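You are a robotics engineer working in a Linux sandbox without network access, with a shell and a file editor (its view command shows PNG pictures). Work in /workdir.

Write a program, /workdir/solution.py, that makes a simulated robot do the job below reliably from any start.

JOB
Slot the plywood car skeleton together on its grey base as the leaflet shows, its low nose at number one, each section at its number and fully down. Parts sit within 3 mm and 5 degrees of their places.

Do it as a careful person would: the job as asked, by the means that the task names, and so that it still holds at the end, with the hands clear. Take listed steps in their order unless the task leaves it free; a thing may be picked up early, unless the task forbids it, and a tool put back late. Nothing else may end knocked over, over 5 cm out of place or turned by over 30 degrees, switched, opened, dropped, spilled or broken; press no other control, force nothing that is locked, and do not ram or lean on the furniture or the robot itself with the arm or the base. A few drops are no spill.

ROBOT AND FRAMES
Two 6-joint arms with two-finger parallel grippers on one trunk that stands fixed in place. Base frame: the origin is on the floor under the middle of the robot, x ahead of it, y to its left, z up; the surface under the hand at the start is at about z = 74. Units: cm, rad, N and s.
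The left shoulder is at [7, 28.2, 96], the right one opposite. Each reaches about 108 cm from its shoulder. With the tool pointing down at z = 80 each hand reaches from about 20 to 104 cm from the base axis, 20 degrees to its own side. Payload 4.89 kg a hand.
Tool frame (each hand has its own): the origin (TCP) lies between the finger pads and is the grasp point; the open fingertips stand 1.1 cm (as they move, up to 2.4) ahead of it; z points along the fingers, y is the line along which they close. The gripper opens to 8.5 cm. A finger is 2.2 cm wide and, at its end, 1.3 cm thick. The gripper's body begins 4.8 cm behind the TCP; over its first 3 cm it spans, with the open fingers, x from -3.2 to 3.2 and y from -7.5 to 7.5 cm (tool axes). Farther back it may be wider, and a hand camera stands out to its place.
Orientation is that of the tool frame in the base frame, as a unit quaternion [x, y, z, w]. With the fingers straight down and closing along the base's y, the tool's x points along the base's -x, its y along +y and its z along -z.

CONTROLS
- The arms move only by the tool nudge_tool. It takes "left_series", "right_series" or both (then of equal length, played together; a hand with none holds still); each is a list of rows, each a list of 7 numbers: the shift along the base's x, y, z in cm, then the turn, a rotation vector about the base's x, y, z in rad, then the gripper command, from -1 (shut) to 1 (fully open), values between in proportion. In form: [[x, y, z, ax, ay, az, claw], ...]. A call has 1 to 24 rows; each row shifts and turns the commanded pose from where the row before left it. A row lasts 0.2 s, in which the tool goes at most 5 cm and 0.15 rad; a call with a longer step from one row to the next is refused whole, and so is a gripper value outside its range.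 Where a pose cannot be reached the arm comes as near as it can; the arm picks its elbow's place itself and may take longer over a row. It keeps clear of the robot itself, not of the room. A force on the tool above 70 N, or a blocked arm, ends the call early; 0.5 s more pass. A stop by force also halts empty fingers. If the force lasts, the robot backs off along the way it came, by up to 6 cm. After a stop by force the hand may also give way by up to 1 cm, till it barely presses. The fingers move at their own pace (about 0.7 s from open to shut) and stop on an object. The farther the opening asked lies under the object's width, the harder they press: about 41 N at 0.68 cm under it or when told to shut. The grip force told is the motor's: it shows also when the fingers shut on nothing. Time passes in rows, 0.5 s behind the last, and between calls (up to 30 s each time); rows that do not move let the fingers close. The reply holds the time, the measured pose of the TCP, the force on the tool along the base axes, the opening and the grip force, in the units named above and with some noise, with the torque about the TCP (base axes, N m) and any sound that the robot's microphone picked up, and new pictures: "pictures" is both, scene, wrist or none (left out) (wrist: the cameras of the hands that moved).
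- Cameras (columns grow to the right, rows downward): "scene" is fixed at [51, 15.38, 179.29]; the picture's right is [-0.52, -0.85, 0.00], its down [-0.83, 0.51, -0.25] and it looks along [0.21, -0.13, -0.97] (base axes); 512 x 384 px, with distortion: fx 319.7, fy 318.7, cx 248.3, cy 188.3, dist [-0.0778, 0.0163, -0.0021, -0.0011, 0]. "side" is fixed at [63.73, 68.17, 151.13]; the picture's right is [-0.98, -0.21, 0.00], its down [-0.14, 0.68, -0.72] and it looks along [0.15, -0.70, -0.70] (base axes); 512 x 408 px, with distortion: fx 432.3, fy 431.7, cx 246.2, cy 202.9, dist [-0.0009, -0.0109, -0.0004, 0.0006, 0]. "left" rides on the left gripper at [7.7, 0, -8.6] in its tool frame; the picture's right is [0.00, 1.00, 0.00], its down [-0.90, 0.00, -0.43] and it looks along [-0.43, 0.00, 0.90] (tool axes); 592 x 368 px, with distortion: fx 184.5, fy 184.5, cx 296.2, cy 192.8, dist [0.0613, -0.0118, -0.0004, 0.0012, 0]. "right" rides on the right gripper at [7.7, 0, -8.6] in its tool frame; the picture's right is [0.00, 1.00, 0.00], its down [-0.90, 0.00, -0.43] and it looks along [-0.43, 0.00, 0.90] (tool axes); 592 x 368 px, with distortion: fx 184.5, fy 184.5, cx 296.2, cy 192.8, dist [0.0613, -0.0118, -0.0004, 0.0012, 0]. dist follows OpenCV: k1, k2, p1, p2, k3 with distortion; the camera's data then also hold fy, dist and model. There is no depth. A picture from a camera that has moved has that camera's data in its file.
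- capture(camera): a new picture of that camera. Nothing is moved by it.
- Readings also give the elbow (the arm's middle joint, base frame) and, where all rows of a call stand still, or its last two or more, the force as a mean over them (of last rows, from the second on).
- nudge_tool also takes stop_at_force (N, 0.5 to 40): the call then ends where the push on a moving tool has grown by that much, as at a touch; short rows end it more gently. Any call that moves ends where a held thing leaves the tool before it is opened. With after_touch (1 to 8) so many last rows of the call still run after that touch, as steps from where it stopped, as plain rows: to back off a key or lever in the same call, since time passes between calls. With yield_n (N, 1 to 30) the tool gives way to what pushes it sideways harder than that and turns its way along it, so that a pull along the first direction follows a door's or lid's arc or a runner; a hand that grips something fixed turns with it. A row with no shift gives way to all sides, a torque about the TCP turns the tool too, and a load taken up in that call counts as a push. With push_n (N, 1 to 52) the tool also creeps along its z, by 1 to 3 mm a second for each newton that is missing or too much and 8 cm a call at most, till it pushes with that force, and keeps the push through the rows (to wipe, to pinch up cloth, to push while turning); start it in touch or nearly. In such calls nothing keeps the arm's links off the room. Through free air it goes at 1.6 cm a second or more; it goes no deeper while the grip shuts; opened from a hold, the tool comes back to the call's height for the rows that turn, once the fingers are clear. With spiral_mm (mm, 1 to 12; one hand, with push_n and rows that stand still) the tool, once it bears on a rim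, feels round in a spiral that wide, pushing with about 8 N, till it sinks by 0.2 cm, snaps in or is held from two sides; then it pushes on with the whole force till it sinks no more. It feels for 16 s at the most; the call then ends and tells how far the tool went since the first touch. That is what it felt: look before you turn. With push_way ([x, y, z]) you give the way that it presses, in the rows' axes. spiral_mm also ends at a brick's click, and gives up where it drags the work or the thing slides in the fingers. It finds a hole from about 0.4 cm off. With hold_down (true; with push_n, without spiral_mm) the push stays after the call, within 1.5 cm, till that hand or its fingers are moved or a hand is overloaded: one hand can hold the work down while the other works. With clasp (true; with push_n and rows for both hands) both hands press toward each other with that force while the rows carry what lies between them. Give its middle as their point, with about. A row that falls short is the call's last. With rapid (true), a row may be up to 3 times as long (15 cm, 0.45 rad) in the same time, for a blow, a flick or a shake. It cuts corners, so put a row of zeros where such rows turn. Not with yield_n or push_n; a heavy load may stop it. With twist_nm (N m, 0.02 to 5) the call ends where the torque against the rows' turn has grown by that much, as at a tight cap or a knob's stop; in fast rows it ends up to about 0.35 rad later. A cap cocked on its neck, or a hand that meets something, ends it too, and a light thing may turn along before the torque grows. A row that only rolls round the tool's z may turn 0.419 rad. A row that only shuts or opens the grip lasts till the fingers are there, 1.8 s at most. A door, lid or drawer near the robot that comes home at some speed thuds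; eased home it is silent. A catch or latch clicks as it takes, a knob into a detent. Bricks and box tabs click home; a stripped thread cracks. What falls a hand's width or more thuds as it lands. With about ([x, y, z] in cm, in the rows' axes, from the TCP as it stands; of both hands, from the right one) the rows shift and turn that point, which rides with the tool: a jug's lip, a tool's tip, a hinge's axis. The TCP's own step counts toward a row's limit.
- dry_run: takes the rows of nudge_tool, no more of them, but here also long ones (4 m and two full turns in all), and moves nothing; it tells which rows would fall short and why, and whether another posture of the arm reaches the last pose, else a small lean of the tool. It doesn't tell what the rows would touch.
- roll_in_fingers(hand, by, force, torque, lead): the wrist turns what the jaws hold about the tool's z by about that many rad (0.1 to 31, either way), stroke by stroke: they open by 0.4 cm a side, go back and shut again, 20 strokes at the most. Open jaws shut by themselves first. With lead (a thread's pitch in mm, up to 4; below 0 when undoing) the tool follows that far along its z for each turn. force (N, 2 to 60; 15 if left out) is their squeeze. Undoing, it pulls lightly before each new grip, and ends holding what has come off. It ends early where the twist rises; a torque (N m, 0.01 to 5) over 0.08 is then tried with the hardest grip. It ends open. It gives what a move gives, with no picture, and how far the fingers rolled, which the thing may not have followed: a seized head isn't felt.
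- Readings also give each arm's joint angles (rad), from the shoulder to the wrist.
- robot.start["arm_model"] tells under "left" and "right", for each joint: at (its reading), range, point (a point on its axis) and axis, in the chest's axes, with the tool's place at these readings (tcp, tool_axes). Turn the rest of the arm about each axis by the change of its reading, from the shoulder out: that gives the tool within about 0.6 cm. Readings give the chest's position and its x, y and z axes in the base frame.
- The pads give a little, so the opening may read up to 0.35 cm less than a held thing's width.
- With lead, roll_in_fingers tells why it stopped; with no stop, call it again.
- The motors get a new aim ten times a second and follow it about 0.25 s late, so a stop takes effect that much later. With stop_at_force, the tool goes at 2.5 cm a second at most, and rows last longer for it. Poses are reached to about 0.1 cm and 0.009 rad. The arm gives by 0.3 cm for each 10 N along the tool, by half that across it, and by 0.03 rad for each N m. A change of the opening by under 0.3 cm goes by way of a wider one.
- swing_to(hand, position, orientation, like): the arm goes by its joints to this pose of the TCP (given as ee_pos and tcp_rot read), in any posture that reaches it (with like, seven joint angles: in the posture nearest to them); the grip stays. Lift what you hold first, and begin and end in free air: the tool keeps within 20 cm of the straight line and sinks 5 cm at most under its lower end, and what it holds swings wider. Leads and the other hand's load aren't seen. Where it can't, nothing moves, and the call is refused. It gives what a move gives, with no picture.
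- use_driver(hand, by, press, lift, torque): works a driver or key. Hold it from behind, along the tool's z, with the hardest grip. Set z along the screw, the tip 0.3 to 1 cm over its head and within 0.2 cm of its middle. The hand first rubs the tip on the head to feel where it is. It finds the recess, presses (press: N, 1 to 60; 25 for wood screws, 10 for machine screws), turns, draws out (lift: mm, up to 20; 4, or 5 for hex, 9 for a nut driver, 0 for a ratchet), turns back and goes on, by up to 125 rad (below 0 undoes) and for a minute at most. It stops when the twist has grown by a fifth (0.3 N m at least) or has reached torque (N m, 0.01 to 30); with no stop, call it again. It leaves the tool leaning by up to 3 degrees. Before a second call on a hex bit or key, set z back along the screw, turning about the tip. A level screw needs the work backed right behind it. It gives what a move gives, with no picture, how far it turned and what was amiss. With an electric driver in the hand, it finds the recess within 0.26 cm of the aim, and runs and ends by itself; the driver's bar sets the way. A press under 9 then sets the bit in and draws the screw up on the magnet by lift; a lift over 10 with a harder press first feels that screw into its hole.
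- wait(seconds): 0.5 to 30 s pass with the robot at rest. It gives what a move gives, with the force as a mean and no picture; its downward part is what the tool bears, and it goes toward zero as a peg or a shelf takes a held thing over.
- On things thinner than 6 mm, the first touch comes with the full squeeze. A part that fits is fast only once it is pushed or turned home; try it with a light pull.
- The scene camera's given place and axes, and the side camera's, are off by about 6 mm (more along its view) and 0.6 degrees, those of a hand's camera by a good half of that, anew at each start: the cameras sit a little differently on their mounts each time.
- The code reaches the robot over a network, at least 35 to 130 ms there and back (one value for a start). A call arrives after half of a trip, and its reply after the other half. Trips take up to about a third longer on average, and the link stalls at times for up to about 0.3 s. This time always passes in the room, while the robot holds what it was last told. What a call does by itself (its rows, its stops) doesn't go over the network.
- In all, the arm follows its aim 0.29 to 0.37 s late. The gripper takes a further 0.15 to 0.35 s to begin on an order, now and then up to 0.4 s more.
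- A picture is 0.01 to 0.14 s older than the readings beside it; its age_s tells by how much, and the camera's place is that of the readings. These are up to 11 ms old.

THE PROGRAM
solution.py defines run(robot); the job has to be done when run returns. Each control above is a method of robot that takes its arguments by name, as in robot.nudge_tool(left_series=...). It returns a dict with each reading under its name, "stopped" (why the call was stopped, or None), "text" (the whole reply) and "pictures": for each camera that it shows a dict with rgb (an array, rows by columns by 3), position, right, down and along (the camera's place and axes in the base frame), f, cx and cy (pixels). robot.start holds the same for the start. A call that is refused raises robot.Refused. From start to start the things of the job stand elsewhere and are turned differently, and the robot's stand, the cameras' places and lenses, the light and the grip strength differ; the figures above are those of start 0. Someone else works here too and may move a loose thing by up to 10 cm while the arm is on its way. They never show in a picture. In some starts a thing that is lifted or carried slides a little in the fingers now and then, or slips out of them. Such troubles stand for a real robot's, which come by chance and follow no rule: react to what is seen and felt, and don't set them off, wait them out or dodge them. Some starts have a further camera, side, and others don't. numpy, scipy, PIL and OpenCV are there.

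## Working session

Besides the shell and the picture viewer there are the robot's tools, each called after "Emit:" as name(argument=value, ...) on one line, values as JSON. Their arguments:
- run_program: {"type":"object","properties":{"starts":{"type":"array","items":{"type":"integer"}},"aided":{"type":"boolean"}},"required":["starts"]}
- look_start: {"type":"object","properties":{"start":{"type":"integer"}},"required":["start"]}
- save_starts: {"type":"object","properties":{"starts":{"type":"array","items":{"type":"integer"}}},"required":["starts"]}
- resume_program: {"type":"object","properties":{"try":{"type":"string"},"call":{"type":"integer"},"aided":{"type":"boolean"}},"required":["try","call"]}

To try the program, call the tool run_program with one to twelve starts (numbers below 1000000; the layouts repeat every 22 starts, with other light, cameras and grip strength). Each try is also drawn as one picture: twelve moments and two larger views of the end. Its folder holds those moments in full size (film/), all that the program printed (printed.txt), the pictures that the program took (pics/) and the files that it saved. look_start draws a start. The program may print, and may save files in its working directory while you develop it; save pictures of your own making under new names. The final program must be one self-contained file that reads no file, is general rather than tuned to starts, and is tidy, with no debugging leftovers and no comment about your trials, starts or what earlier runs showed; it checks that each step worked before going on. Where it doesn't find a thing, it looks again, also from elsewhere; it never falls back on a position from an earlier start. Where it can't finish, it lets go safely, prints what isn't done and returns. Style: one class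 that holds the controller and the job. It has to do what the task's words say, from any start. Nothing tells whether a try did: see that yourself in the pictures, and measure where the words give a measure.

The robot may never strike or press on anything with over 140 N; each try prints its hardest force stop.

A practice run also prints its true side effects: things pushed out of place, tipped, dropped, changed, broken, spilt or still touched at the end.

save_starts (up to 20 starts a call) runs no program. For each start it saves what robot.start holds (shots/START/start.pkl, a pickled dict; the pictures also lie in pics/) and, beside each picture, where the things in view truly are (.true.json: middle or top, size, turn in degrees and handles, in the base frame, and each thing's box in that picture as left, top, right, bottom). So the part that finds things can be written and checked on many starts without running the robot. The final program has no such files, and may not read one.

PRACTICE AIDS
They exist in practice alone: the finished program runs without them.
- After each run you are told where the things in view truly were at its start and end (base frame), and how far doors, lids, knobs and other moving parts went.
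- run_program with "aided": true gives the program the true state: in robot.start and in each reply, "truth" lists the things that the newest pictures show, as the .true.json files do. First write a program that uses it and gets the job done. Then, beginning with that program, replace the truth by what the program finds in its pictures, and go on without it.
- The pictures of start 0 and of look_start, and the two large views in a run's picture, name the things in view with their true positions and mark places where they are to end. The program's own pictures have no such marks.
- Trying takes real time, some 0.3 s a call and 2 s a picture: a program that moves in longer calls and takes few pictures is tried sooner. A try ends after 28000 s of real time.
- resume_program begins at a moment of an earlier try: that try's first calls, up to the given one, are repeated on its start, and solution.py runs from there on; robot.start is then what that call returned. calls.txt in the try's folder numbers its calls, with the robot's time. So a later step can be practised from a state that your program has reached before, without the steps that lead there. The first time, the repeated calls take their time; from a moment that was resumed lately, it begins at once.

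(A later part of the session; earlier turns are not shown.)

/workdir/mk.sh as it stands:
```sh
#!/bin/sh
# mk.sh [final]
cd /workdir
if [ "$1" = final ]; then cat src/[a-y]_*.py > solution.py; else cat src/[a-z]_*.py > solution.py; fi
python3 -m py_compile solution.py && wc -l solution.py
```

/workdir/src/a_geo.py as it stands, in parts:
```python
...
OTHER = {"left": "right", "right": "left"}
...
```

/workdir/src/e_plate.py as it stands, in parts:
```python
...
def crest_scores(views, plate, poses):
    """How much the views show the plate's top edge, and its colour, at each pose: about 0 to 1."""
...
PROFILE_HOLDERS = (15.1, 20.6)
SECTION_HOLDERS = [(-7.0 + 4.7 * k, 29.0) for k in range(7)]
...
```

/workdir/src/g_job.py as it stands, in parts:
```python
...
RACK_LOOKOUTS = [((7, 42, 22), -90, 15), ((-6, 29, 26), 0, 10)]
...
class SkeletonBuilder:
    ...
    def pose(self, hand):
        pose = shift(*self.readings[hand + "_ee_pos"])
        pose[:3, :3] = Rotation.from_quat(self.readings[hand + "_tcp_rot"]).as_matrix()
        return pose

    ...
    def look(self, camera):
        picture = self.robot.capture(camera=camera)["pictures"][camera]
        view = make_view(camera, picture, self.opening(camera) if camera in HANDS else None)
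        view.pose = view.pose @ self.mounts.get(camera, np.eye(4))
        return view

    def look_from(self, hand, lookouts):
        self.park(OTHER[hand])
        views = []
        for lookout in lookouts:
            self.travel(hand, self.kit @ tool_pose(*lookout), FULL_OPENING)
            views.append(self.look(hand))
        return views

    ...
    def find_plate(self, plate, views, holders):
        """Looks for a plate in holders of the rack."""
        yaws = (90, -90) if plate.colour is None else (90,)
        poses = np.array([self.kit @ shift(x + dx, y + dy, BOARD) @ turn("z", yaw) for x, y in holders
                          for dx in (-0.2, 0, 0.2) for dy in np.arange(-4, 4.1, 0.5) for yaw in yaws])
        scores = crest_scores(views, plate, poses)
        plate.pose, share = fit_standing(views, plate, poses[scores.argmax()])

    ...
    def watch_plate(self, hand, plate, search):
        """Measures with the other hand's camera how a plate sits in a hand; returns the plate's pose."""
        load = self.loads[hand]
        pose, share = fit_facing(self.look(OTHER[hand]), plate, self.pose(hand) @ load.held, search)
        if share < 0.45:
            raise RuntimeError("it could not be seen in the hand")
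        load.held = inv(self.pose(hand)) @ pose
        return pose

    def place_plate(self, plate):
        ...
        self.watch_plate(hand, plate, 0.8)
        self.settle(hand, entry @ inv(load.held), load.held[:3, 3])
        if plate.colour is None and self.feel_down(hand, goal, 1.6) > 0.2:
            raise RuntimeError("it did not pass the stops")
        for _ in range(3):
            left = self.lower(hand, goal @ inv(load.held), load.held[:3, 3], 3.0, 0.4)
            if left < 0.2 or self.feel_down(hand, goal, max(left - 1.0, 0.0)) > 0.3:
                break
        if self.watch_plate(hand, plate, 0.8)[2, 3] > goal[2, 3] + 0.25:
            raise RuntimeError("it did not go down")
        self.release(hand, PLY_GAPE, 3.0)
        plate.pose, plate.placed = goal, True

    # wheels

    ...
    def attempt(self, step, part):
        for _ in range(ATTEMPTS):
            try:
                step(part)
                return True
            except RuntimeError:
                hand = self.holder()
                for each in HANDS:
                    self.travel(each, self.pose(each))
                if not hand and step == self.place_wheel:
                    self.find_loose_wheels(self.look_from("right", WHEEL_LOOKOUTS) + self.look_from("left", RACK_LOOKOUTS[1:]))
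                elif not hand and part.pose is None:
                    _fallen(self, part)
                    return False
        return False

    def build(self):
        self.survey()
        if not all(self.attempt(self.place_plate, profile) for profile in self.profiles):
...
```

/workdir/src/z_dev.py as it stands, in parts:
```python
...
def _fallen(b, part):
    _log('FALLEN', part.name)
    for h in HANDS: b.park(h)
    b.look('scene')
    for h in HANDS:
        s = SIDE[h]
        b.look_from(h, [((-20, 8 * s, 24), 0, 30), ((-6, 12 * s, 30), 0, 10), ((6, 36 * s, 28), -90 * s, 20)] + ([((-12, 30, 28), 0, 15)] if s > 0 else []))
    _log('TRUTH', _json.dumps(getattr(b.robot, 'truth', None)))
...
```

View /workdir/runs/012_start3/film.png

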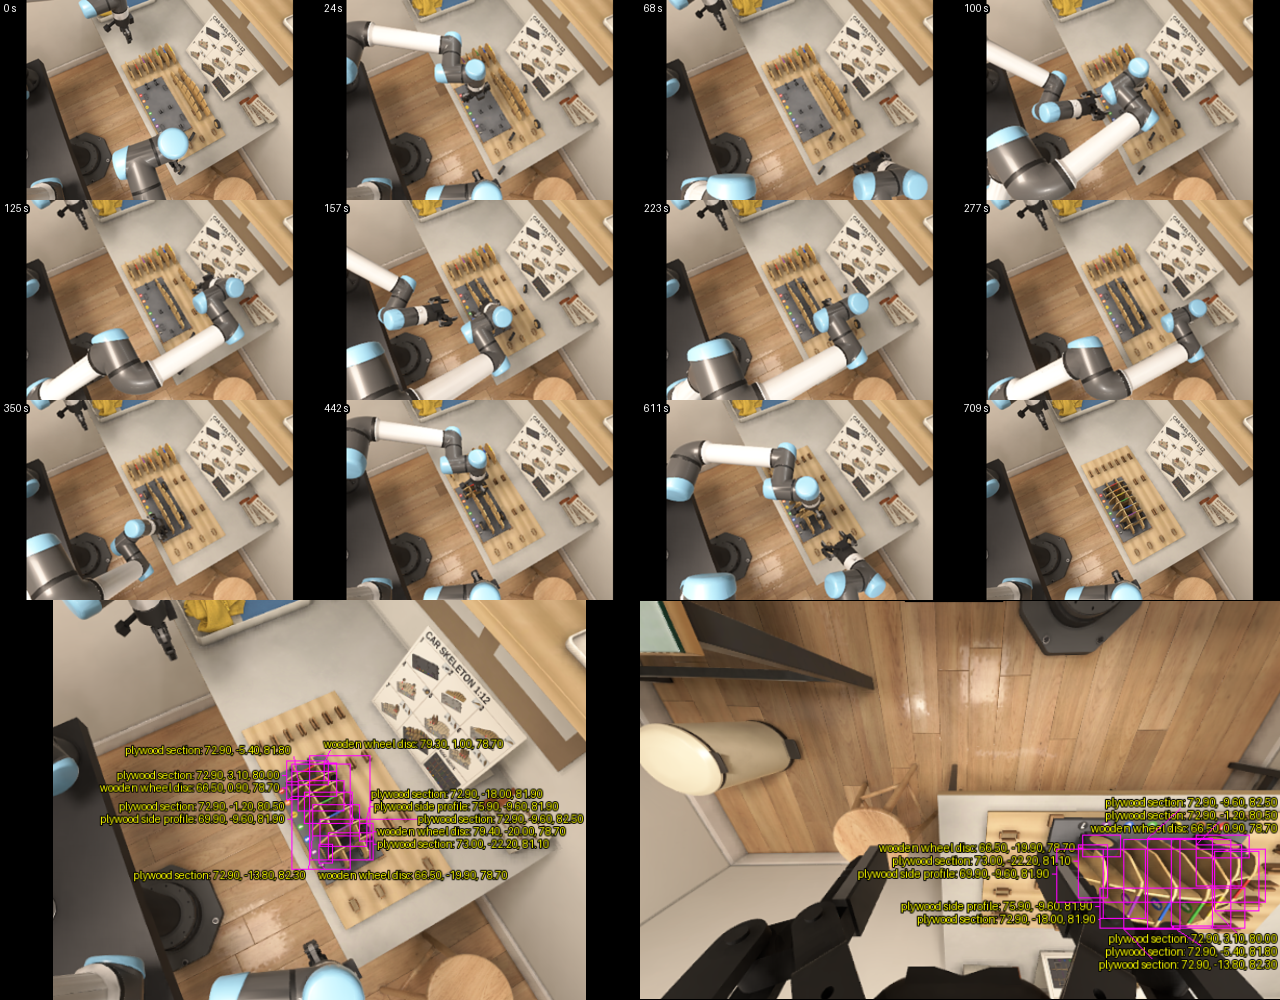

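```bash
cd /workdir && grep -n -B12 -A12 '!! place_plate' runs/012_start3/log.txt | cut -c1-230; grep -E 'fit_facing' runs/012_start[13]/log.txt | awk '{for(i=1;i<=NF;i++) if($i=="share") printf "%s ", $(i+1)} END{print ""}'; grep -E '^(==|#)' runs/012_start1/log.txt | awk '/^== place/{n=$0} /^#[0-9]+ t/{if(n){print n, $2; n=""}}'
```

```text
438-   fit_facing section 6 share 0.94 moved [-0.    0.   -0.01] [ 0.    0.34 -0.  ] at [ 1.03 -8.41 11.37] x[1.0, 0.002, -0.011] y[-0.002, 1.0, -0.002] (0.4s)
439-#304 t606 L n2 d[-0.15 -0.02 -0.08] r0.012 g0.0  -> [ 0.55 -8.37 22.49] F[0.8, 0.1, -0.2] T[-0.02, 0.02, -0.01] o0.4
440-#305 t607 L n1 d[-0.07 -0.05 -0.07] r0.000 g0.0  -> [ 0.56 -8.37 22.47] F[-0.4, -0.9, -0.5] T[-0.03, 0.01, 0.03] o0.4
441-#306 t608 L n1 d[-0.06 -0.05 -0.05] r0.000 g0.0  -> [ 0.41 -8.41 22.36] F[0.4, -0.5, -0.4] T[0.0, 0.0, -0.03] o0.4
442-#307 t609 L n1 d[ 0.07 -0.01  0.06] r0.000 g0.0  -> [ 0.4  -8.4  22.35] F[-0.5, -0.2, 0.1] T[0.03, 0.05, 0.02] o0.4
443-#308 t610 L n1 d[ 0.1  -0.02  0.07] r0.000 g0.0  -> [ 0.48 -8.44 22.44] F[-0.4, 0.3, -0.8] T[0.02, 0.01, 0.03] o0.4
444-#309 t611 L n4 d[ 0.02  0.02 -1.32] r0.000 g0.0 {'stop_at_force': 5} -> [ 0.51 -8.5  21.11] F[-0.3, 0.2, 0.0] T[-0.01, -0.01, 0.03] o0.4
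445-#310 t614 L n8 d[-0.03  0.08 -2.99] r0.000 g0.0 {'stop_at_force': 5} -> [ 0.59 -8.42 18.1 ] F[0.2, -0.1, -0.5] T[-0.05, 0.0, 0.04] o0.4
446-#311 t616 L n8 d[-0.09  0.02 -2.98] r0.000 g0.0 {'stop_at_force': 5} -> [ 0.44 -8.44 15.2 ] F[0.9, -0.6, -0.2] T[0.0, 0.0, -0.01] o0.4
447-#312 t619 L n8 d[ 0.06  0.02 -2.88] r0.000 g0.0 {'stop_at_force': 5} -> [ 0.47 -8.38 12.35] F[-0.6, 0.1, 1.5] T[0.01, 0.03, 0.03] o0.4
448-#313 capture right
449-   fit_facing section 6 share 0.40 moved [-0.34  0.   -0.22] [-0.   -1.88  0.  ] at [ 0.63 -8.36  1.  ] x[0.999, -0.007, 0.032] y[0.007, 1.0, 0.003] (0.5s)
450:!! place_plate RuntimeError('it could not be seen in the hand')
451-#314 t622 L n7 d[ 0.    0.   12.58] r0.000 g0.0  -> [ 0.61 -8.37 24.93] F[-0.31, 0.32, 0.05] T[0.0, -0.01, -0.02] o0.4
452-#315 t623 R n3 d[0. 0. 0.] r0.000 g8.5  -> [  1.09 -24.74  20.37] F[0.03, 0.04, 0.22] T[-0.01, -0.03, 0.02] o8.51
453-== place_plate section 6
454-#316 t624 L n3 d[-0.12 -0.02 -0.01] r0.008 g0.0  -> [ 0.5  -8.45 24.92] F[-0.8, 0.3, 0.1] T[0.01, -0.04, 0.0] o0.4
455-#317 t626 R n3 d[-0.09 -0.13 -0.  ] r0.005 g8.5  -> [  1.05 -24.83  20.36] F[0.0, 0.7, 0.0] T[-0.03, 0.02, -0.02] o8.51
456-#318 capture right
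457-   fit_facing section 6 share 0.93 moved [-0.04  0.   -0.03] [ 0.   -0.11 -0.  ] at [ 0.99 -8.43 13.79] x[1.0, 0.003, 0.003] y[-0.003, 1.0, 0.002] (0.5s)
458-#319 t628 L n5 d[ 0.01  0.03 -2.48] r0.000 g0.0 {'stop_at_force': 5} -> [ 0.4  -8.39 22.49] F[-0.2, 0.0, -0.3] T[-0.03, 0.0, -0.02] o0.4
459-#320 capture right
460-   fit_facing section 6 share 0.96 moved [ 0.02 -0.   -0.02] [-0.   -0.09  0.  ] at [ 0.91 -8.37 11.32] x[1.0, 0.003, 0.004] y[-0.003, 1.0, 0.002] (0.4s)
461-#321 t630 L n1 d[ 0.09 -0.03 -0.02] r0.000 g0.0  -> [ 0.49 -8.45 22.41] F[0.8, 0.3, 0.2] T[-0.01, 0.0, -0.01] o0.4
462-#322 t631 L n4 d[ 0.03  0.03 -1.24] r0.000 g0.0 {'stop_at_force': 5} -> [ 0.58 -8.29 21.2 ] F[-0.4, 0.7, -1.3] T[-0.01, 0.02, 0.0] o0.4
0.84 0.66 0.72 0.82 0.75 0.65 0.86 0.72 0.73 0.81 0.83 0.45 0.94 0.80 0.46 0.97 0.95 0.60 0.95 0.94 0.75 0.95 0.95 0.65 0.96 0.95 0.54 0.90 0.92 0.80 0.85 0.73 0.68 0.87 0.74 0.54 0.98 0.69 0.54 0.94 0.75 0.52 0.95 0.93 0.61 0.96 0.94 0.68 0.98 0.94 0.69 0.94 0.94 0.40 0.93 0.96 0.61 0.97 0.89 0.65 
== place_plate the far side profile t78
== place_plate the near side profile t114
== place_plate the near side profile t159
== place_wheel (7.4, 10.5) t184
== place_wheel (7.4, -10.5) t228
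== place_wheel (-5.4, 10.5) t265
== place_wheel (-5.4, -10.5) t304
== place_plate section 1 t348
== place_plate section 2 t387
== place_plate section 3 t432
== place_plate section 4 t480
== place_plate section 5 t524
== place_plate section 6 t564
== place_plate section 7 t605
```

```bash
cd /workdir && python3 - <<'E'
import re
p='src/g_job.py'; s=open(p).read()
s=s.replace("""        if share < 0.45:
            raise RuntimeError("it could not be seen in the hand")""","""        if share < 0.45 and search:
            raise RuntimeError("it could not be seen in the hand")""")
s=s.replace("if self.watch_plate(hand, plate, 0.8)[2, 3] > goal[2, 3] + 0.25:","if self.watch_plate(hand, plate, 0.8 * (plate.colour is None))[2, 3] > goal[2, 3] + 0.25:")
s=s.replace("""        plate.pose, plate.placed = goal, True
""","""        plate.pose, plate.placed = goal, True
        self.look(hand), self.look(OTHER[hand])
""")
s=s.replace("""                    _fallen(self, part)
                    return False""","""                    _fallen(self, part)
                    views = self.look_from("left", RACK_LOOKOUTS + [((8, 0, 28), 0, 10)])
                    self.find_plate(part, views, SECTION_HOLDERS if part.colour is not None else [(x, 0.0) for x in PROFILE_HOLDERS[part is self.profiles[1]:][:1]])
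                    if crest_scores(views, part, part.pose[None])[0] < 0.45:
                        part.pose = None
                        return False""")
open(p,'w').write(s)
E
./mk.sh
```

```text
1285 solution.py
```

Emit:
run_program(starts=[2,4,5,6,7,8,9,10,11,12,13,14], aided=true)

```text
start 2: the program ran to its end; ended at 672 s after 346 calls; force stops 0; side effects: none; picture: runs/013_start2/film.png
truly, at the start (base frame, cm): wooden wheel disc middle [68.1, -35.6, 76.7], turned -170.0 degrees; wooden wheel disc middle [94.1, -24.2, 77.5], turned -50.0 degrees; wooden wheel disc middle [86.4, -35.2, 76.7], turned 90.0 degrees; wooden wheel disc middle [61.9, -35.9, 76.7], turned 65.0 degrees; plywood side profile middle [87.1, 0.5, 80.7], turned -90.0 degrees; plywood side profile middle [92.6, 0.5, 80.7], turned -90.0 degrees; plywood section middle [69.7, 29.5, 77.6], turned -90.0 degrees; plywood section middle [79.1, 29.5, 78.1], turned -90.0 degrees; plywood section middle [93.2, 29.5, 79.4], turned -90.0 degrees; plywood section middle [83.8, 29.5, 80.1], turned -90.0 degrees; plywood section middle [88.5, 29.5, 79.9], turned -90.0 degrees; plywood section middle [74.4, 29.5, 79.5], turned -90.0 degrees; plywood section middle [65.0, 29.5, 78.7], turned -90.0 degrees; grey skeleton base middle [72.0, 0.5, 76.7], turned -90.0 degrees; skeleton project board middle [79.1, 4.0, 75.7], turned -90.0 degrees
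truly, at the end (base frame, cm): wooden wheel disc middle [66.6, 10.9, 78.7], turned -90.0 degrees; wooden wheel disc middle [79.4, -10.0, 78.7], turned 90.0 degrees; wooden wheel disc middle [66.6, -9.9, 78.7], turned 90.0 degrees; wooden wheel disc middle [79.4, 11.1, 78.7], turned -90.0 degrees; plywood side profile middle [76.0, 0.5, 81.9], turned -90.0 degrees; plywood side profile middle [70.0, 0.5, 81.9], turned -90.0 degrees; plywood section middle [72.9, 13.1, 80.0], turned 180.0 degrees; plywood section middle [72.9, 8.9, 80.5], turned -180.0 degrees; plywood section middle [72.9, 4.7, 81.8], turned -180.0 degrees; plywood section middle [72.9, 0.5, 82.5], turned -180.0 degrees; plywood section middle [72.9, -3.7, 82.3], turned -180.0 degrees; plywood section middle [73.0, -7.9, 81.9], turned -180.0 degrees; plywood section middle [73.0, -12.1, 81.1], turned -180.0 degrees
calls | 346 | time | 671.6

start 4: the program ran to its end; ended at 634 s after 353 calls; force stops 0; side effects: none; picture: runs/013_start4/film.png
truly, at the start (base frame, cm): wooden wheel disc middle [88.7, -17.2, 77.5], turned -45.0 degrees; wooden wheel disc middle [95.5, -18.6, 77.5], turned -139.0 degrees; wooden wheel disc middle [73.7, -24.8, 76.7], turned -156.0 degrees; wooden wheel disc middle [72.9, -12.4, 77.5], turned 13.0 degrees; plywood side profile middle [87.1, 10.5, 80.7], turned -90.0 degrees; plywood side profile middle [92.6, 10.5, 80.7], turned -90.0 degrees; plywood section middle [69.7, 39.5, 77.6], turned -90.0 degrees; plywood section middle [79.1, 39.5, 78.1], turned -90.0 degrees; plywood section middle [93.2, 39.5, 79.4], turned -90.0 degrees; plywood section middle [83.8, 39.5, 80.1], turned -90.0 degrees; plywood section middle [88.5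, 39.5, 79.9], turned -90.0 degrees; plywood section middle [74.4, 39.5, 79.5], turned -90.0 degrees; plywood section middle [65.0, 39.5, 78.7], turned -90.0 degrees; grey skeleton base middle [72.0, 10.5, 76.7], turned -90.0 degrees
truly, at the end (base frame, cm): wooden wheel disc middle [66.5, -0.1, 78.7], turned -90.0 degrees; wooden wheel disc middle [66.6, 20.9, 78.7], turned -90.0 degrees; wooden wheel disc middle [79.4, 0.0, 78.7], turned -90.0 degrees; wooden wheel disc middle [79.3, 20.9, 78.7], turned -90.0 degrees; plywood side profile middle [75.9, 10.5, 81.9], turned -90.0 degrees; plywood side profile middle [69.9, 10.5, 81.9], turned -90.0 degrees; plywood section middle [72.9, 23.0, 80.0], turned -180.0 degrees; plywood section middle [72.9, 18.9, 80.5], turned -180.0 degrees; plywood section middle [72.9, 14.7, 81.8], turned -180.0 degrees; plywood section middle [72.9, 10.5, 82.5], turned -180.0 degrees; plywood section middle [72.9, 6.2, 82.3], turned -180.0 degrees; plywood section middle [72.9, 2.1, 81.9], turned -180.0 degrees; plywood section middle [72.9, -2.2, 81.1], turned 180.0 degrees
calls | 353 | time | 634.2

start 5: the program ran to its end; ended at 634 s after 346 calls; force stops 0; side effects: none; picture: runs/013_start5/film.png
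truly, at the start (base frame, cm): wooden wheel disc middle [64.1, -35.1, 76.7], turned 119.0 degrees; wooden wheel disc middle [94.7, -27.3, 77.5], turned 9.0 degrees; wooden wheel disc middle [83.8, -35.9, 76.7], turned -117.0 degrees; wooden wheel disc middle [88.0, -29.0, 77.5], turned 50.0 degrees; plywood side profile middle [87.1, 0.5, 80.7], turned -90.0 degrees; plywood side profile middle [92.6, 0.5, 80.7], turned -90.0 degrees; plywood section middle [69.7, 29.5, 77.6], turned -90.0 degrees; plywood section middle [79.1, 29.5, 78.1], turned -90.0 degrees; plywood section middle [93.2, 29.5, 79.4], turned -90.0 degrees; plywood section middle [83.8, 29.5, 80.1], turned -90.0 degrees; plywood section middle [88.5, 29.5, 79.9], turned -90.0 degrees; plywood section middle [74.4, 29.5, 79.5], turned -90.0 degrees; plywood section middle [65.0, 29.5, 78.7], turned -90.0 degrees; grey skeleton base middle [72.0, 0.5, 76.7], turned -90.0 degrees; skeleton project board middle [79.1, 4.0, 75.7], turned -90.0 degrees
truly, at the end (base frame, cm): wooden wheel disc middle [79.4, 11.1, 78.7], turned 90.0 degrees; wooden wheel disc middle [66.6, -10.0, 78.7], turned -90.0 degrees; wooden wheel disc middle [66.6, 10.9, 78.7], turned -90.0 degrees; wooden wheel disc middle [79.4, -10.1, 78.7], turned -90.0 degrees; plywood side profile middle [76.0, 0.5, 81.9], turned -90.0 degrees; plywood side profile middle [70.0, 0.5, 81.9], turned -90.0 degrees; plywood section middle [73.0, 13.1, 80.0], turned -180.0 degrees; plywood section middle [72.9, 8.9, 80.5], turned -180.0 degrees; plywood section middle [72.9, 4.7, 81.8], turned -180.0 degrees; plywood section middle [73.0, 0.5, 82.5], turned -180.0 degrees; plywood section middle [73.0, -3.7, 82.3], turned -180.0 degrees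; plywood section middle [73.0, -7.9, 81.9], turned -180.0 degrees; plywood section middle [73.0, -12.1, 81.1], turned -180.0 degrees
calls | 346 | time | 634.4

start 6: the program ran to its end; ended at 652 s after 343 calls; force stops 0; side effects: none; picture: runs/013_start6/film.png
truly, at the start (base frame, cm): wooden wheel disc middle [64.4, -18.0, 77.5], turned 16.0 degrees; wooden wheel disc middle [75.1, -30.1, 74.7], turned -18.0 degrees; wooden wheel disc middle [94.4, -21.9, 77.5], turned -71.0 degrees; wooden wheel disc middle [88.0, -19.2, 77.5], turned 78.0 degrees; plywood side profile middle [87.1, 5.5, 80.7], turned -90.0 degrees; plywood side profile middle [92.6, 5.5, 80.7], turned -90.0 degrees; plywood section middle [69.7, 34.5, 77.6], turned -90.0 degrees; plywood section middle [79.1, 34.5, 78.1], turned -90.0 degrees; plywood section middle [93.2, 34.5, 79.4], turned -90.0 degrees; plywood section middle [83.8, 34.5, 80.1], turned -90.0 degrees; plywood section middle [88.5, 34.5, 79.9], turned -90.0 degrees; plywood section middle [74.4, 34.5, 79.5], turned -90.0 degrees; plywood section middle [65.0, 34.5, 78.7], turned -90.0 degrees; grey skeleton base middle [72.0, 5.5, 76.7], turned -90.0 degrees; skeleton project board middle [79.1, 9.0, 75.7], turned -90.0 degrees
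truly, at the end (base frame, cm): wooden wheel disc middle [79.4, 15.9, 78.7], turned -90.0 degrees; wooden wheel disc middle [66.6, -5.0, 78.7], turned 90.0 degrees; wooden wheel disc middle [66.6, 16.0, 78.7], turned -90.0 degrees; wooden wheel disc middle [79.4, -5.0, 78.7], turned -90.0 degrees; plywood side profile middle [76.0, 5.5, 81.9], turned -90.0 degrees; plywood side profile middle [70.0, 5.4, 81.9], turned -90.0 degrees; plywood section middle [73.0, 18.1, 80.0], turned 180.0 degrees; plywood section middle [73.0, 13.8, 80.5], turned -180.0 degrees; plywood section middle [72.9, 9.7, 81.8], turned -180.0 degrees; plywood section middle [72.9, 5.5, 82.5], turned -180.0 degrees; plywood section middle [72.9, 1.2, 82.3], turned -180.0 degrees; plywood section middle [73.0, -2.9, 81.9], turned -180.0 degrees; plywood section middle [73.0, -7.1, 81.1], turned -180.0 degrees
calls | 343 | time | 652.0

start 7: the program ran to its end; ended at 86 s after 42 calls; force stops 0; side effects: none; picture: runs/013_start7/film.png
truly, at the start (base frame, cm): wooden wheel disc middle [79.1, -40.3, 76.7], turned -60.0 degrees; wooden wheel disc middle [102.2, -29.4, 76.7], turned 91.0 degrees; wooden wheel disc middle [67.9, -39.3, 76.7], turned -118.0 degrees; wooden wheel disc middle [70.4, -30.7, 77.5], turned 149.0 degrees; plywood side profile middle [87.1, -4.5, 80.7], turned -90.0 degrees; plywood side profile middle [92.6, -4.5, 80.7], turned -90.0 degrees; plywood section middle [69.7, 24.5, 77.6], turned -90.0 degrees; plywood section middle [79.1, 24.5, 78.1], turned -90.0 degrees; plywood section middle [93.2, 24.5, 79.4], turned -90.0 degrees; plywood section middle [83.8, 24.5, 80.1], turned -90.0 degrees; plywood section middle [88.5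, 24.5, 79.9], turned -90.0 degrees; plywood section middle [74.4, 24.5, 79.5], turned -90.0 degrees; plywood section middle [65.0, 24.5, 78.7], turned -90.0 degrees; grey skeleton base middle [72.0, -4.5, 76.7], turned -90.0 degrees; skeleton project board middle [79.1, -1.0, 75.7], turned -90.0 degrees
truly, at the end (base frame, cm): wooden wheel disc middle [79.1, -40.3, 76.7], turned -60.0 degrees; wooden wheel disc middle [102.2, -29.4, 76.7], turned 91.0 degrees; wooden wheel disc middle [67.9, -39.3, 76.7], turned -118.0 degrees; wooden wheel disc middle [70.4, -30.7, 77.5], turned 149.0 degrees; plywood side profile middle [87.1, -4.5, 80.7], turned -90.0 degrees; plywood side profile middle [92.6, -4.5, 80.7], turned -90.0 degrees; plywood section middle [69.7, 24.5, 77.6], turned -90.0 degrees; plywood section middle [79.1, 24.5, 78.1], turned -90.0 degrees; plywood section middle [93.2, 24.5, 79.4], turned -90.0 degrees; plywood section middle [83.8, 24.5, 80.1], turned -90.0 degrees; plywood section middle [88.5, 24.5, 79.9], turned -90.0 degrees; plywood section middle [74.4, 24.5, 79.5], turned -90.0 degrees; plywood section middle [65.0, 24.5, 78.7], turned -90.0 degrees; skeleton project board middle [79.1, -1.0, 75.7], turned -90.0 degrees; grey skeleton base middle [72.0, -4.5, 76.7], turned -90.0 degrees; car skeleton leaflet middle [114.2, 9.4, 87.3], turned -97.0 degrees
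ine 1254, in g
    try: return f(self, *a, **k)
                ~^^^^^^^^^^^^^^^
  File "solution.py", line 1070, in place_plate
    load = self.loads[hand]
           ~~~~~~~~~~^^^^^^
KeyError: None

calls | 42 | time | 86.2 | !! place_plate KeyError(None)

start 8: the program ran to its end; ended at 724 s after 382 calls; force stops 0; side effects: none; picture: runs/013_start8/film.png
truly, at the start (base frame, cm): wooden wheel disc middle [60.0, -32.6, 76.7], turned -78.0 degrees; wooden wheel disc middle [79.3, -33.7, 77.5], turned -4.0 degrees; wooden wheel disc middle [102.3, -24.8, 74.7], turned -106.0 degrees; wooden wheel disc middle [90.1, 1.2, 77.5], turned -92.0 degrees; plywood side profile middle [87.1, -4.5, 80.7], turned -90.0 degrees; plywood side profile middle [92.6, -4.5, 80.7], turned -90.0 degrees; plywood section middle [69.7, 24.5, 77.6], turned -90.0 degrees; plywood section middle [79.1, 24.5, 78.1], turned -90.0 degrees; plywood section middle [93.2, 24.5, 79.4], turned -90.0 degrees; plywood section middle [83.8, 24.5, 80.1], turned -90.0 degrees; plywood section middle [88.5, 24.5, 79.9], turned -90.0 degrees; plywood section middle [74.4, 24.5, 79.5], turned -90.0 degrees; plywood section middle [65.0, 24.5, 78.7], turned -90.0 degrees; grey skeleton base middle [72.0, -4.5, 76.7], turned -90.0 degrees; skeleton project board middle [79.1, -1.0, 75.7], turned -90.0 degrees
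truly, at the end (base frame, cm): wooden wheel disc middle [79.4, 6.1, 78.7], turned -90.0 degrees; wooden wheel disc middle [79.3, -15.0, 78.7], turned 90.0 degrees; wooden wheel disc middle [66.6, 6.1, 78.7], turned 89.0 degrees; wooden wheel disc middle [66.5, -15.0, 78.7], turned -90.0 degrees; plywood side profile middle [76.0, -4.5, 81.9], turned -90.0 degrees; plywood side profile middle [70.0, -4.4, 81.9], turned -90.0 degrees; plywood section middle [73.0, 8.1, 80.0], turned 180.0 degrees; plywood section middle [73.0, 4.0, 80.5], turned 180.0 degrees; plywood section middle [72.9, -0.3, 81.8], turned 180.0 degrees; plywood section middle [73.0, -4.4, 82.5], turned 180.0 degrees; plywood section middle [73.0, -8.7, 82.3], turned 180.0 degrees; plywood section middle [73.0, -12.8, 81.9], turned 180.0 degrees; plywood section middle [73.0, -17.1, 81.1], turned 180.0 degrees
calls | 382 | time | 724.0

start 9: the program ran to its end; ended at 679 s after 367 calls; force stops 0; side effects: none; picture: runs/013_start9/film.png
truly, at the start (base frame, cm): wooden wheel disc middle [62.6, -23.4, 77.5], turned -26.0 degrees; wooden wheel disc middle [78.2, -23.0, 77.5], turned 178.0 degrees; wooden wheel disc middle [80.9, -36.4, 76.7], turned -43.0 degrees; wooden wheel disc middle [97.5, -17.4, 76.7], turned -78.0 degrees; plywood side profile middle [87.1, 0.5, 80.7], turned -90.0 degrees; plywood side profile middle [92.6, 0.5, 80.7], turned -90.0 degrees; plywood section middle [69.7, 29.5, 77.6], turned -90.0 degrees; plywood section middle [79.1, 29.5, 78.1], turned -90.0 degrees; plywood section middle [93.2, 29.5, 79.4], turned -90.0 degrees; plywood section middle [83.8, 29.5, 80.1], turned -90.0 degrees; plywood section middle [88.5, 29.5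, 79.9], turned -90.0 degrees; plywood section middle [74.4, 29.5, 79.5], turned -90.0 degrees; plywood section middle [65.0, 29.5, 78.7], turned -90.0 degrees; grey skeleton base middle [72.0, 0.5, 76.7], turned -90.0 degrees; skeleton project board middle [79.1, 4.0, 75.7], turned -90.0 degrees
truly, at the end (base frame, cm): wooden wheel disc middle [79.4, 11.0, 78.7], turned 90.0 degrees; wooden wheel disc middle [79.4, -10.0, 78.7], turned -90.0 degrees; wooden wheel disc middle [66.6, 11.0, 78.7], turned -90.0 degrees; wooden wheel disc middle [66.5, -10.1, 78.7], turned -90.0 degrees; plywood side profile middle [76.0, 0.5, 81.9], turned -90.0 degrees; plywood side profile middle [70.0, 0.4, 81.9], turned -90.0 degrees; plywood section middle [72.9, 13.1, 80.0], turned -180.0 degrees; plywood section middle [72.9, 8.8, 80.5], turned -180.0 degrees; plywood section middle [72.9, 4.7, 81.8], turned -180.0 degrees; plywood section middle [73.0, 0.4, 82.5], turned -180.0 degrees; plywood section middle [73.0, -3.8, 82.3], turned -180.0 degrees; plywood section middle [73.0, -8.0, 81.9], turned -180.0 degrees; plywood section middle [73.0, -12.1, 81.1], turned -180.0 degrees
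calls | 367 | time | 678.5 | !! place_plate RuntimeError('it did not go down')

start 10: the program ran to its end; ended at 670 s after 352 calls; force stops 0; side effects: none; picture: runs/013_start10/film.png
truly, at the start (base frame, cm): wooden wheel disc middle [83.9, -15.9, 77.5], turned -107.0 degrees; wooden wheel disc middle [71.7, -22.7, 77.5], turned -56.0 degrees; wooden wheel disc middle [101.8, -19.3, 76.7], turned -115.0 degrees; wooden wheel disc middle [91.8, -20.5, 77.5], turned 104.0 degrees; plywood side profile middle [87.1, 0.5, 80.7], turned -90.0 degrees; plywood side profile middle [92.6, 0.5, 80.7], turned -90.0 degrees; plywood section middle [69.7, 29.5, 77.6], turned -90.0 degrees; plywood section middle [79.1, 29.5, 78.1], turned -90.0 degrees; plywood section middle [93.2, 29.5, 79.4], turned -90.0 degrees; plywood section middle [83.8, 29.5, 80.1], turned -90.0 degrees; plywood section middle [88.5, 29.5, 79.9], turned -90.0 degrees; plywood section middle [74.4, 29.5, 79.5], turned -90.0 degrees; plywood section middle [65.0, 29.5, 78.7], turned -90.0 degrees; grey skeleton base middle [72.0, 0.5, 76.7], turned -90.0 degrees; skeleton project board middle [79.1, 4.0, 75.7], turned -90.0 degrees
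truly, at the end (base frame, cm): wooden wheel disc middle [66.6, -10.0, 78.7], turned 90.0 degrees; wooden wheel disc middle [66.6, 10.9, 78.7], turned -90.0 degrees; wooden wheel disc middle [79.4, -10.0, 78.7], turned 90.0 degrees; wooden wheel disc middle [79.4, 11.0, 78.7], turned 90.0 degrees; plywood side profile middle [76.0, 0.5, 81.9], turned -90.0 degrees; plywood side profile middle [70.0, 0.5, 81.9], turned -90.0 degrees; plywood section middle [72.9, 13.1, 80.0], turned 180.0 degrees; plywood section middle [73.0, 8.9, 80.5], turned 180.0 degrees; plywood section middle [73.0, 4.7, 81.9], turned -180.0 degrees; plywood section middle [73.0, 0.5, 82.5], turned -180.0 degrees; plywood section middle [73.0, -3.7, 82.4], turned 180.0 degrees; plywood section middle [73.0, -7.9, 82.0], turned -180.0 degrees; plywood section middle [73.0, -12.1, 81.1], turned -180.0 degrees
calls | 352 | time | 670.3

start 11: the program ran to its end; ended at 922 s after 446 calls; force stops 0; side effects: none; picture: runs/013_start11/film.png
truly, at the start (base frame, cm): wooden wheel disc middle [94.1, -33.6, 77.5], turned 3.0 degrees; wooden wheel disc middle [66.7, -31.0, 77.5], turned 12.0 degrees; wooden wheel disc middle [79.2, -35.5, 77.5], turned -109.0 degrees; wooden wheel disc middle [96.1, -17.7, 77.5], turned 76.0 degrees; plywood side profile middle [87.1, -9.5, 80.7], turned -90.0 degrees; plywood side profile middle [92.6, -9.5, 80.7], turned -90.0 degrees; plywood section middle [69.7, 19.5, 77.6], turned -90.0 degrees; plywood section middle [79.1, 19.5, 78.1], turned -90.0 degrees; plywood section middle [93.2, 19.5, 79.4], turned -90.0 degrees; plywood section middle [83.8, 19.5, 80.1], turned -90.0 degrees; plywood section middle [88.5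, 19.5, 79.9], turned -90.0 degrees; plywood section middle [74.4, 19.5, 79.5], turned -90.0 degrees; plywood section middle [65.0, 19.5, 78.7], turned -90.0 degrees; grey skeleton base middle [72.0, -9.5, 76.7], turned -90.0 degrees; skeleton project board middle [79.1, -6.0, 75.7], turned -90.0 degrees
truly, at the end (base frame, cm): wooden wheel disc middle [66.7, 1.0, 78.7], turned 90.0 degrees; wooden wheel disc middle [79.5, 1.1, 78.7], turned 90.0 degrees; wooden wheel disc middle [79.5, -20.0, 78.7], turned -90.0 degrees; wooden wheel disc middle [99.2, -17.6, 74.7], turned 89.0 degrees; plywood side profile middle [76.0, -9.5, 81.9], turned -90.0 degrees; plywood side profile middle [70.0, -9.5, 81.9], turned -90.0 degrees; plywood section middle [73.0, 3.2, 80.0], turned -180.0 degrees; plywood section middle [73.0, -1.1, 80.5], turned -180.0 degrees; plywood section middle [73.0, -5.3, 81.8], turned -180.0 degrees; plywood section middle [73.0, -9.5, 82.5], turned 180.0 degrees; plywood section middle [73.0, -13.7, 82.3], turned -180.0 degrees; plywood section middle [73.0, -17.8, 81.9], turned -180.0 degrees; plywood section middle [73.0, -22.1, 81.1], turned -180.0 degrees
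calls | 446 | time | 921.6 | !! place_wheel RuntimeError('the wheel was not where it had been') | !! place_wheel RuntimeError('stopped in row 6 (right hand): the arm was blocked (forearm on something outside) | !! place_wheel RuntimeError('stopped in row 6 (right hand): the arm was blocked (forearm on something outside) | !! place_wheel RuntimeError('stopped in row 6 (right hand): the arm was blocked (forearm on something outside) | !! place_wheel RuntimeError('stopped in row 6 (right hand): the arm was blocked (forearm on something outside) | !! place_wheel RuntimeError('stopped in row 6 (right hand): the arm was blocked (forearm on something outside)

start 12: the program ran to its end; ended at 825 s after 427 calls; force stops 0; side effects: none; picture: runs/013_start12/film.png
truly, at the start (base frame, cm): wooden wheel disc middle [92.3, -35.6, 76.7], turned 1.0 degrees; wooden wheel disc middle [82.3, -14.8, 77.5], turned 103.0 degrees; wooden wheel disc middle [93.9, -29.1, 77.5], turned 46.0 degrees; wooden wheel disc middle [71.1, -35.3, 76.7], turned 49.0 degrees; plywood side profile middle [87.1, 0.5, 80.7], turned -90.0 degrees; plywood side profile middle [92.6, 0.5, 80.7], turned -90.0 degrees; plywood section middle [69.7, 29.5, 77.6], turned -90.0 degrees; plywood section middle [79.1, 29.5, 78.1], turned -90.0 degrees; plywood section middle [93.2, 29.5, 79.4], turned -90.0 degrees; plywood section middle [83.8, 29.5, 80.1], turned -90.0 degrees; plywood section middle [88.5, 29.5, 79.9], turned -90.0 degrees; plywood section middle [74.4, 29.5, 79.5], turned -90.0 degrees; plywood section middle [65.0, 29.5, 78.7], turned -90.0 degrees; grey skeleton base middle [72.0, 0.5, 76.7], turned -90.0 degrees; skeleton project board middle [79.1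, 4.0, 75.7], turned -90.0 degrees
truly, at the end (base frame, cm): wooden wheel disc middle [66.5, 11.1, 78.7], turned 90.0 degrees; wooden wheel disc middle [66.6, -10.1, 78.7], turned -90.0 degrees; wooden wheel disc middle [79.3, 11.0, 78.7], turned -91.0 degrees; wooden wheel disc middle [79.3, -10.1, 78.7], turned -92.0 degrees; plywood side profile middle [76.0, 0.5, 81.9], turned -90.0 degrees; plywood side profile middle [69.9, 0.5, 81.9], turned -90.0 degrees; plywood section middle [72.9, 13.1, 80.0], turned -180.0 degrees; plywood section middle [72.9, 8.9, 80.5], turned -180.0 degrees; plywood section middle [72.9, 4.7, 81.8], turned -180.0 degrees; plywood section middle [72.9, 0.5, 82.5], turned -180.0 degrees; plywood section middle [73.0, -3.7, 82.3], turned -180.0 degrees; plywood section middle [73.0, -7.9, 81.9], turned -180.0 degrees; plywood section middle [73.0, -12.1, 81.1], turned -180.0 degrees
calls | 427 | time | 824.6 | !! place_wheel RuntimeError('the fingers met something on their way down') | !! place_wheel RuntimeError('the fingers met something on their way down') | !! place_wheel RuntimeError('the wheel was not where it had been') | !! place_wheel RuntimeError('the fingers met something on their way down')

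start 13: the program ran to its end; ended at 625 s after 351 calls; force stops 0; side effects: none; picture: runs/013_start13/film.png
truly, at the start (base frame, cm): wooden wheel disc middle [69.2, -21.1, 77.5], turned -16.0 degrees; wooden wheel disc middle [93.2, -34.6, 76.7], turned -142.0 degrees; wooden wheel disc middle [84.0, -35.3, 76.7], turned -96.0 degrees; wooden wheel disc middle [80.1, -28.5, 77.5], turned 68.0 degrees; plywood side profile middle [87.1, 0.5, 80.7], turned -90.0 degrees; plywood side profile middle [92.6, 0.5, 80.7], turned -90.0 degrees; plywood section middle [69.7, 29.5, 77.6], turned -90.0 degrees; plywood section middle [79.1, 29.5, 78.1], turned -90.0 degrees; plywood section middle [93.2, 29.5, 79.4], turned -90.0 degrees; plywood section middle [83.8, 29.5, 80.1], turned -90.0 degrees; plywood section middle [88.5, 29.5, 79.9], turned -90.0 degrees; plywood section middle [74.4, 29.5, 79.5], turned -90.0 degrees; plywood section middle [65.0, 29.5, 78.7], turned -90.0 degrees; grey skeleton base middle [72.0, 0.5, 76.7], turned -90.0 degrees
truly, at the end (base frame, cm): wooden wheel disc middle [79.4, 11.0, 78.7], turned -90.0 degrees; wooden wheel disc middle [66.6, -10.0, 78.7], turned -90.0 degrees; wooden wheel disc middle [66.6, 10.9, 78.7], turned -90.0 degrees; wooden wheel disc middle [79.3, -10.1, 78.7], turned -90.0 degrees; plywood side profile middle [75.9, 0.5, 81.9], turned -90.0 degrees; plywood side profile middle [69.9, 0.5, 81.9], turned -90.0 degrees; plywood section middle [72.9, 13.1, 80.0], turned 180.0 degrees; plywood section middle [72.9, 8.9, 80.5], turned 180.0 degrees; plywood section middle [72.9, 4.7, 81.8], turned 180.0 degrees; plywood section middle [72.9, 0.5, 82.5], turned -180.0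 degrees; plywood section middle [72.9, -3.7, 82.3], turned 180.0 degrees; plywood section middle [72.9, -7.9, 81.9], turned 180.0 degrees; plywood section middle [72.9, -12.1, 81.1], turned 179.0 degrees
calls | 351 | time | 625.1

start 14: the program ran to its end; ended at 654 s after 355 calls; force stops 0; side effects: none; picture: runs/013_start14/film.png
truly, at the start (base frame, cm): wooden wheel disc middle [70.2, -43.3, 76.7], turned 55.0 degrees; wooden wheel disc middle [102.6, -22.2, 76.7], turned 40.0 degrees; wooden wheel disc middle [59.8, -13.3, 76.7], turned -88.0 degrees; wooden wheel disc middle [103.0, -32.1, 76.7], turned 5.0 degrees; plywood side profile middle [87.1, -9.5, 80.7], turned -90.0 degrees; plywood side profile middle [92.6, -9.5, 80.7], turned -90.0 degrees; plywood section middle [69.7, 19.5, 77.6], turned -90.0 degrees; plywood section middle [79.1, 19.5, 78.1], turned -90.0 degrees; plywood section middle [93.2, 19.5, 79.4], turned -90.0 degrees; plywood section middle [83.8, 19.5, 80.1], turned -90.0 degrees; plywood section middle [88.5, 19.5, 79.9], turned -90.0 degrees; plywood section middle [74.4, 19.5, 79.5], turned -90.0 degrees; plywood section middle [65.0, 19.5, 78.7], turned -90.0 degrees; grey skeleton base middle [72.0, -9.5, 76.7], turned -90.0 degrees; skeleton project board middle [79.1, -6.0, 75.7], turned -90.0 degrees
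truly, at the end (base frame, cm): wooden wheel disc middle [79.3, -20.1, 78.7], turned 90.0 degrees; wooden wheel disc middle [66.6, -20.0, 78.7], turned 90.0 degrees; wooden wheel disc middle [79.4, 0.9, 78.7], turned -90.0 degrees; wooden wheel disc middle [66.5, 0.9, 78.7], turned 90.0 degrees; plywood side profile middle [75.9, -9.5, 81.9], turned -90.0 degrees; plywood side profile middle [69.9, -9.6, 81.9], turned -90.0 degrees; plywood section middle [72.9, 3.0, 80.0], turned -180.0 degrees; plywood section middle [72.9, -1.2, 80.5], turned -180.0 degrees; plywood section middle [72.9, -5.3, 81.8], turned -180.0 degrees; plywood section middle [72.9, -9.6, 82.5], turned -180.0 degrees; plywood section middle [72.9, -13.8, 82.3], turned -180.0 degrees; plywood section middle [72.9, -17.9, 81.9], turned -180.0 degrees; plywood section middle [73.0, -22.1, 81.1], turned -180.0 degrees
calls | 355 | time | 653.8
```

```bash
cd /workdir; sed -n '/== place_plate/,$p' runs/013_start7/log.txt | cut -c1-250 | head -12; echo ----11; grep -n -B8 -A32 "not where it had been" runs/013_start11/log.txt | sed -n '1,9p;18,48p' | cut -c1-300
```

```text
== place_plate the far side profile
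== take_plate the far side profile
#37 t79 R n9 d[ 7.75 34.48 -6.15] r0.179 g1.1  -> [14.92 -2.35 16.49] F[-0.3, -0.5, -0.3] T[0.01, 0.0, 0.01] o1.12
#38 capture right
   fit_standing the far side profile share 0.89 moved [ 0.04 -0.02  0.  ] [ 0.    0.   -0.23] at [15.11  0.1  -1.2 ] x[0.002, 1.0, 0.0] y[-1.0, 0.002, 0.0] (0.0s)
#39 t81 R n7 d[ 0.18 -0.07 -3.07] r0.000 g1.1 {'stop_at_force': 5} -> [15.29 -2.38 13.37] F[-0.5, 0.3, -0.3] T[0.04, -0.01, -0.02] o1.12
#40 t83 R n6 d[-0.19 -0.04 -2.75] r0.000 g1.1 {'stop_at_force': 5} -> [15.17 -2.53 10.62] F[-0.1, 0.5, -0.3] T[-0.01, 0.01, 0.0] o1.12
#41 t85 R n1 d[0. 0. 0.] r0.000 g0.0  -> [15.15 -2.52 10.64] F[-0.62, 0.18, 0.28] T[0.03, 0.09, -0.03] o0.43
#42 t86 R n3 d[0.  0.  2.8] r0.000 g0.0  -> [15.15 -2.55 13.41] F[0.3, -0.2, -0.5] T[-0.01, -0.03, -0.02] o0.01
!! place_plate KeyError(None)
Traceback (most recent call last):
  File "solution.py", line 1278, in run
----11
257-   fit_wheel  share 1.00 moved [ 0.01  0.1  -0.06] [-0.03  0.    0.  ] at [-5.5  10.51  2.64] x[-0.0, 1.0, -0.0] y[-1.0, -0.0, -0.001] (0.0s)
258-== place_wheel (-5.4, -10.5)
259-== take_wheel
260-#164 t305 R n3 d[0.   0.   7.98] r0.000 g6.3  -> [-5.41 10.37 15.8 ] F[-1.2, 0.1, 0.6] T[0.01, 0.01, -0.02] o6.31
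261-#165 t310 R n24 d[ 26.16 -16.48   0.25] r2.971 g7.2  -> [20.75 -5.9  15.71] F[-0.1, -0.5, 0.4] T[0.02, 0.01, -0.01] o7.22
262-#166 t312 R n4 d[ 3.28 -2.05 -0.43] r0.373 g7.2  -> [23.77 -7.96 15.23] F[0.0, -0.2, -0.1] T[0.02, 0.03, 0.01] o7.22
263-#167 capture right
264-   fit_wheel  share 0.43 moved [ 0.7  -0.82  0.19] [ 0.42 -0.   -1.3 ] at [25.38 -7.64  0.83] x[0.22, 0.976, -0.0] y[-0.976, 0.22, 0.009] (0.0s)
265:!! take_wheel RuntimeError('the wheel was not where it had been')
274-#175 capture right
275-#176 t326 R n17 d[ -8.32 -11.97   0.22] r1.565 g8.5  -> [  7.8  -38.09  22.91] F[0.7, -0.6, -0.3] T[0.0, -0.02, -0.01] o8.54
276-#177 capture right
277-#178 t330 R n16 d[-27.74   1.56   3.09] r1.594 g8.5  -> [-19.98 -36.45  25.95] F[0.6, 0.0, -0.3] T[-0.02, 0.02, 0.03] o8.54
278-#179 t333 L n10 d[ 22.95 -26.17  -6.59] r0.170 g8.5  -> [ 3.25 29.43 19.34] F[0.0, 0.1, -0.2] T[-0.01, 0.01, 0.01] o8.53
279-#180 capture left
280-== find_loose_wheels
281-   fit_wheel  share 0.59 moved [-0.45 -0.26 -0.01] [ 0.95 -0.    7.61] at [-1.96 -2.36  2.54] x[-0.129, 0.992, 0.001] y[-0.991, -0.129, 0.018] (0.1s)
282-   fit_wheel  share 0.41 moved [ 0.73 -0.05  0.72] [-0.12 -0.   -0.27] at [24.64 -7.47  1.36] x[0.202, 0.979, -0.0] y[-0.979, 0.202, -0.0] (0.1s)
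283-   fit_wheel  share 0.25 moved [-0.53  0.04 -0.23] [ 0.36  0.   10.86] at [-3.77 12.02  2.47] x[-0.654, 0.756, 0.001] y[-0.756, -0.654, 0.006] (0.1s)
284-   fit_wheel  share 0.27 moved [-0.64 -0.06 -0.24] [-0.05 -0.    2.48] at [ 1.56 -4.14  2.46] x[-0.043, 0.999, -0.0] y[-0.999, -0.043, -0.001] (0.1s)
285-   fit_wheel  share 1.00 moved [0.6  0.11 0.04] [0.29 0.   1.16] at [ 7.39 10.6   2.74] x[-0.02, 1.0, 0.0] y[-1.0, -0.02, 0.005] (0.1s)
286-   fit_wheel  share 0.28 moved [ 0.86 -0.2   0.2 ] [ 0.01  0.   -3.22] at [ 1.7  -5.64  2.9 ] x[0.056, 0.998, -0.0] y[-0.998, 0.056, 0.0] (0.1s)
287-   fit_wheel  share 0.45 moved [ 0.36  0.46 -0.36] [-0.29  0.   -3.97] at [-0.46  7.36  2.34] x[0.069, 0.998, 0.0] y[-0.998, 0.069, -0.005] (0.1s)
288-   fit_wheel  share 0.79 moved [ 0.12 -0.03  0.31] [ 4.13 -0.    1.71] at [-6.97 28.62  1.81] x[-0.03, 1.0, 0.001] y[-0.997, -0.03, 0.072] (0.1s)
289-   fit_wheel  share 0.25 moved [-0.36  0.05  0.23] [ 0.05  0.   -2.54] at [  0.85 -10.84   2.93] x[0.301, 0.954, -0.0] y[-0.954, 0.301, 0.001] (0.1s)
290-   fit_wheel  share 0.73 moved [-0.46 -0.43  0.17] [-0.03 -0.   -4.2 ] at [34.04  0.07  0.87] x[0.997, -0.073, 0.0] y[0.073, 0.997, -0.001] (0.1s)
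291-   fit_wheel  share 0.92 moved [-0.34  0.05  0.04] [ 0.04 -0.    0.3 ] at [27.16 -8.04 -1.25] x[1.0, -0.0, 0.005] y[-0.005, -0.001, 1.0] (0.1s)
292-   fit_wheel  share 0.33 moved [0.39 0.31 0.19] [-0.   -0.    0.02] at [ 6.89 10.31  1.01] x[1.0, 0.0, 0.0] y[-0.0, 0.0, 1.0] (0.1s)
293-   fit_wheel  share 0.35 moved [-0.19 -0.5  -0.4 ] [-0.02 -0.   -0.06] at [6.81 6.9  0.2 ] x[1.0, -0.0, -0.001] y[0.001, 0.0, 1.0] (0.1s)
294-   fit_wheel  share 0.22 moved [-0.17 -0.22 -0.53] [-0.1  -0.    0.07] at [ -2.17 -13.47   0.48] x[1.0, 0.0, 0.001] y[-0.001, 0.002, 1.0] (0.1s)
295-   fit_wheel  share 0.30 moved [-0.08 -0.17 -0.37] [-0.01 -0.    0.03] at [  6.42 -11.63   0.53] x[1.0, 0.0, 0.001] y[-0.001, 0.0, 1.0] (0.1s)
296-== place_wheel (-5.4, -10.5)
297-== take_wheel
298-#181 t345 R n24 d[ 46.8   28.07 -10.25] r2.664 g7.2  -> [26.75 -8.27 15.54] F[1.0, -0.8, -0.3] T[-0.01, 0.0, 0.02] o7.21
```

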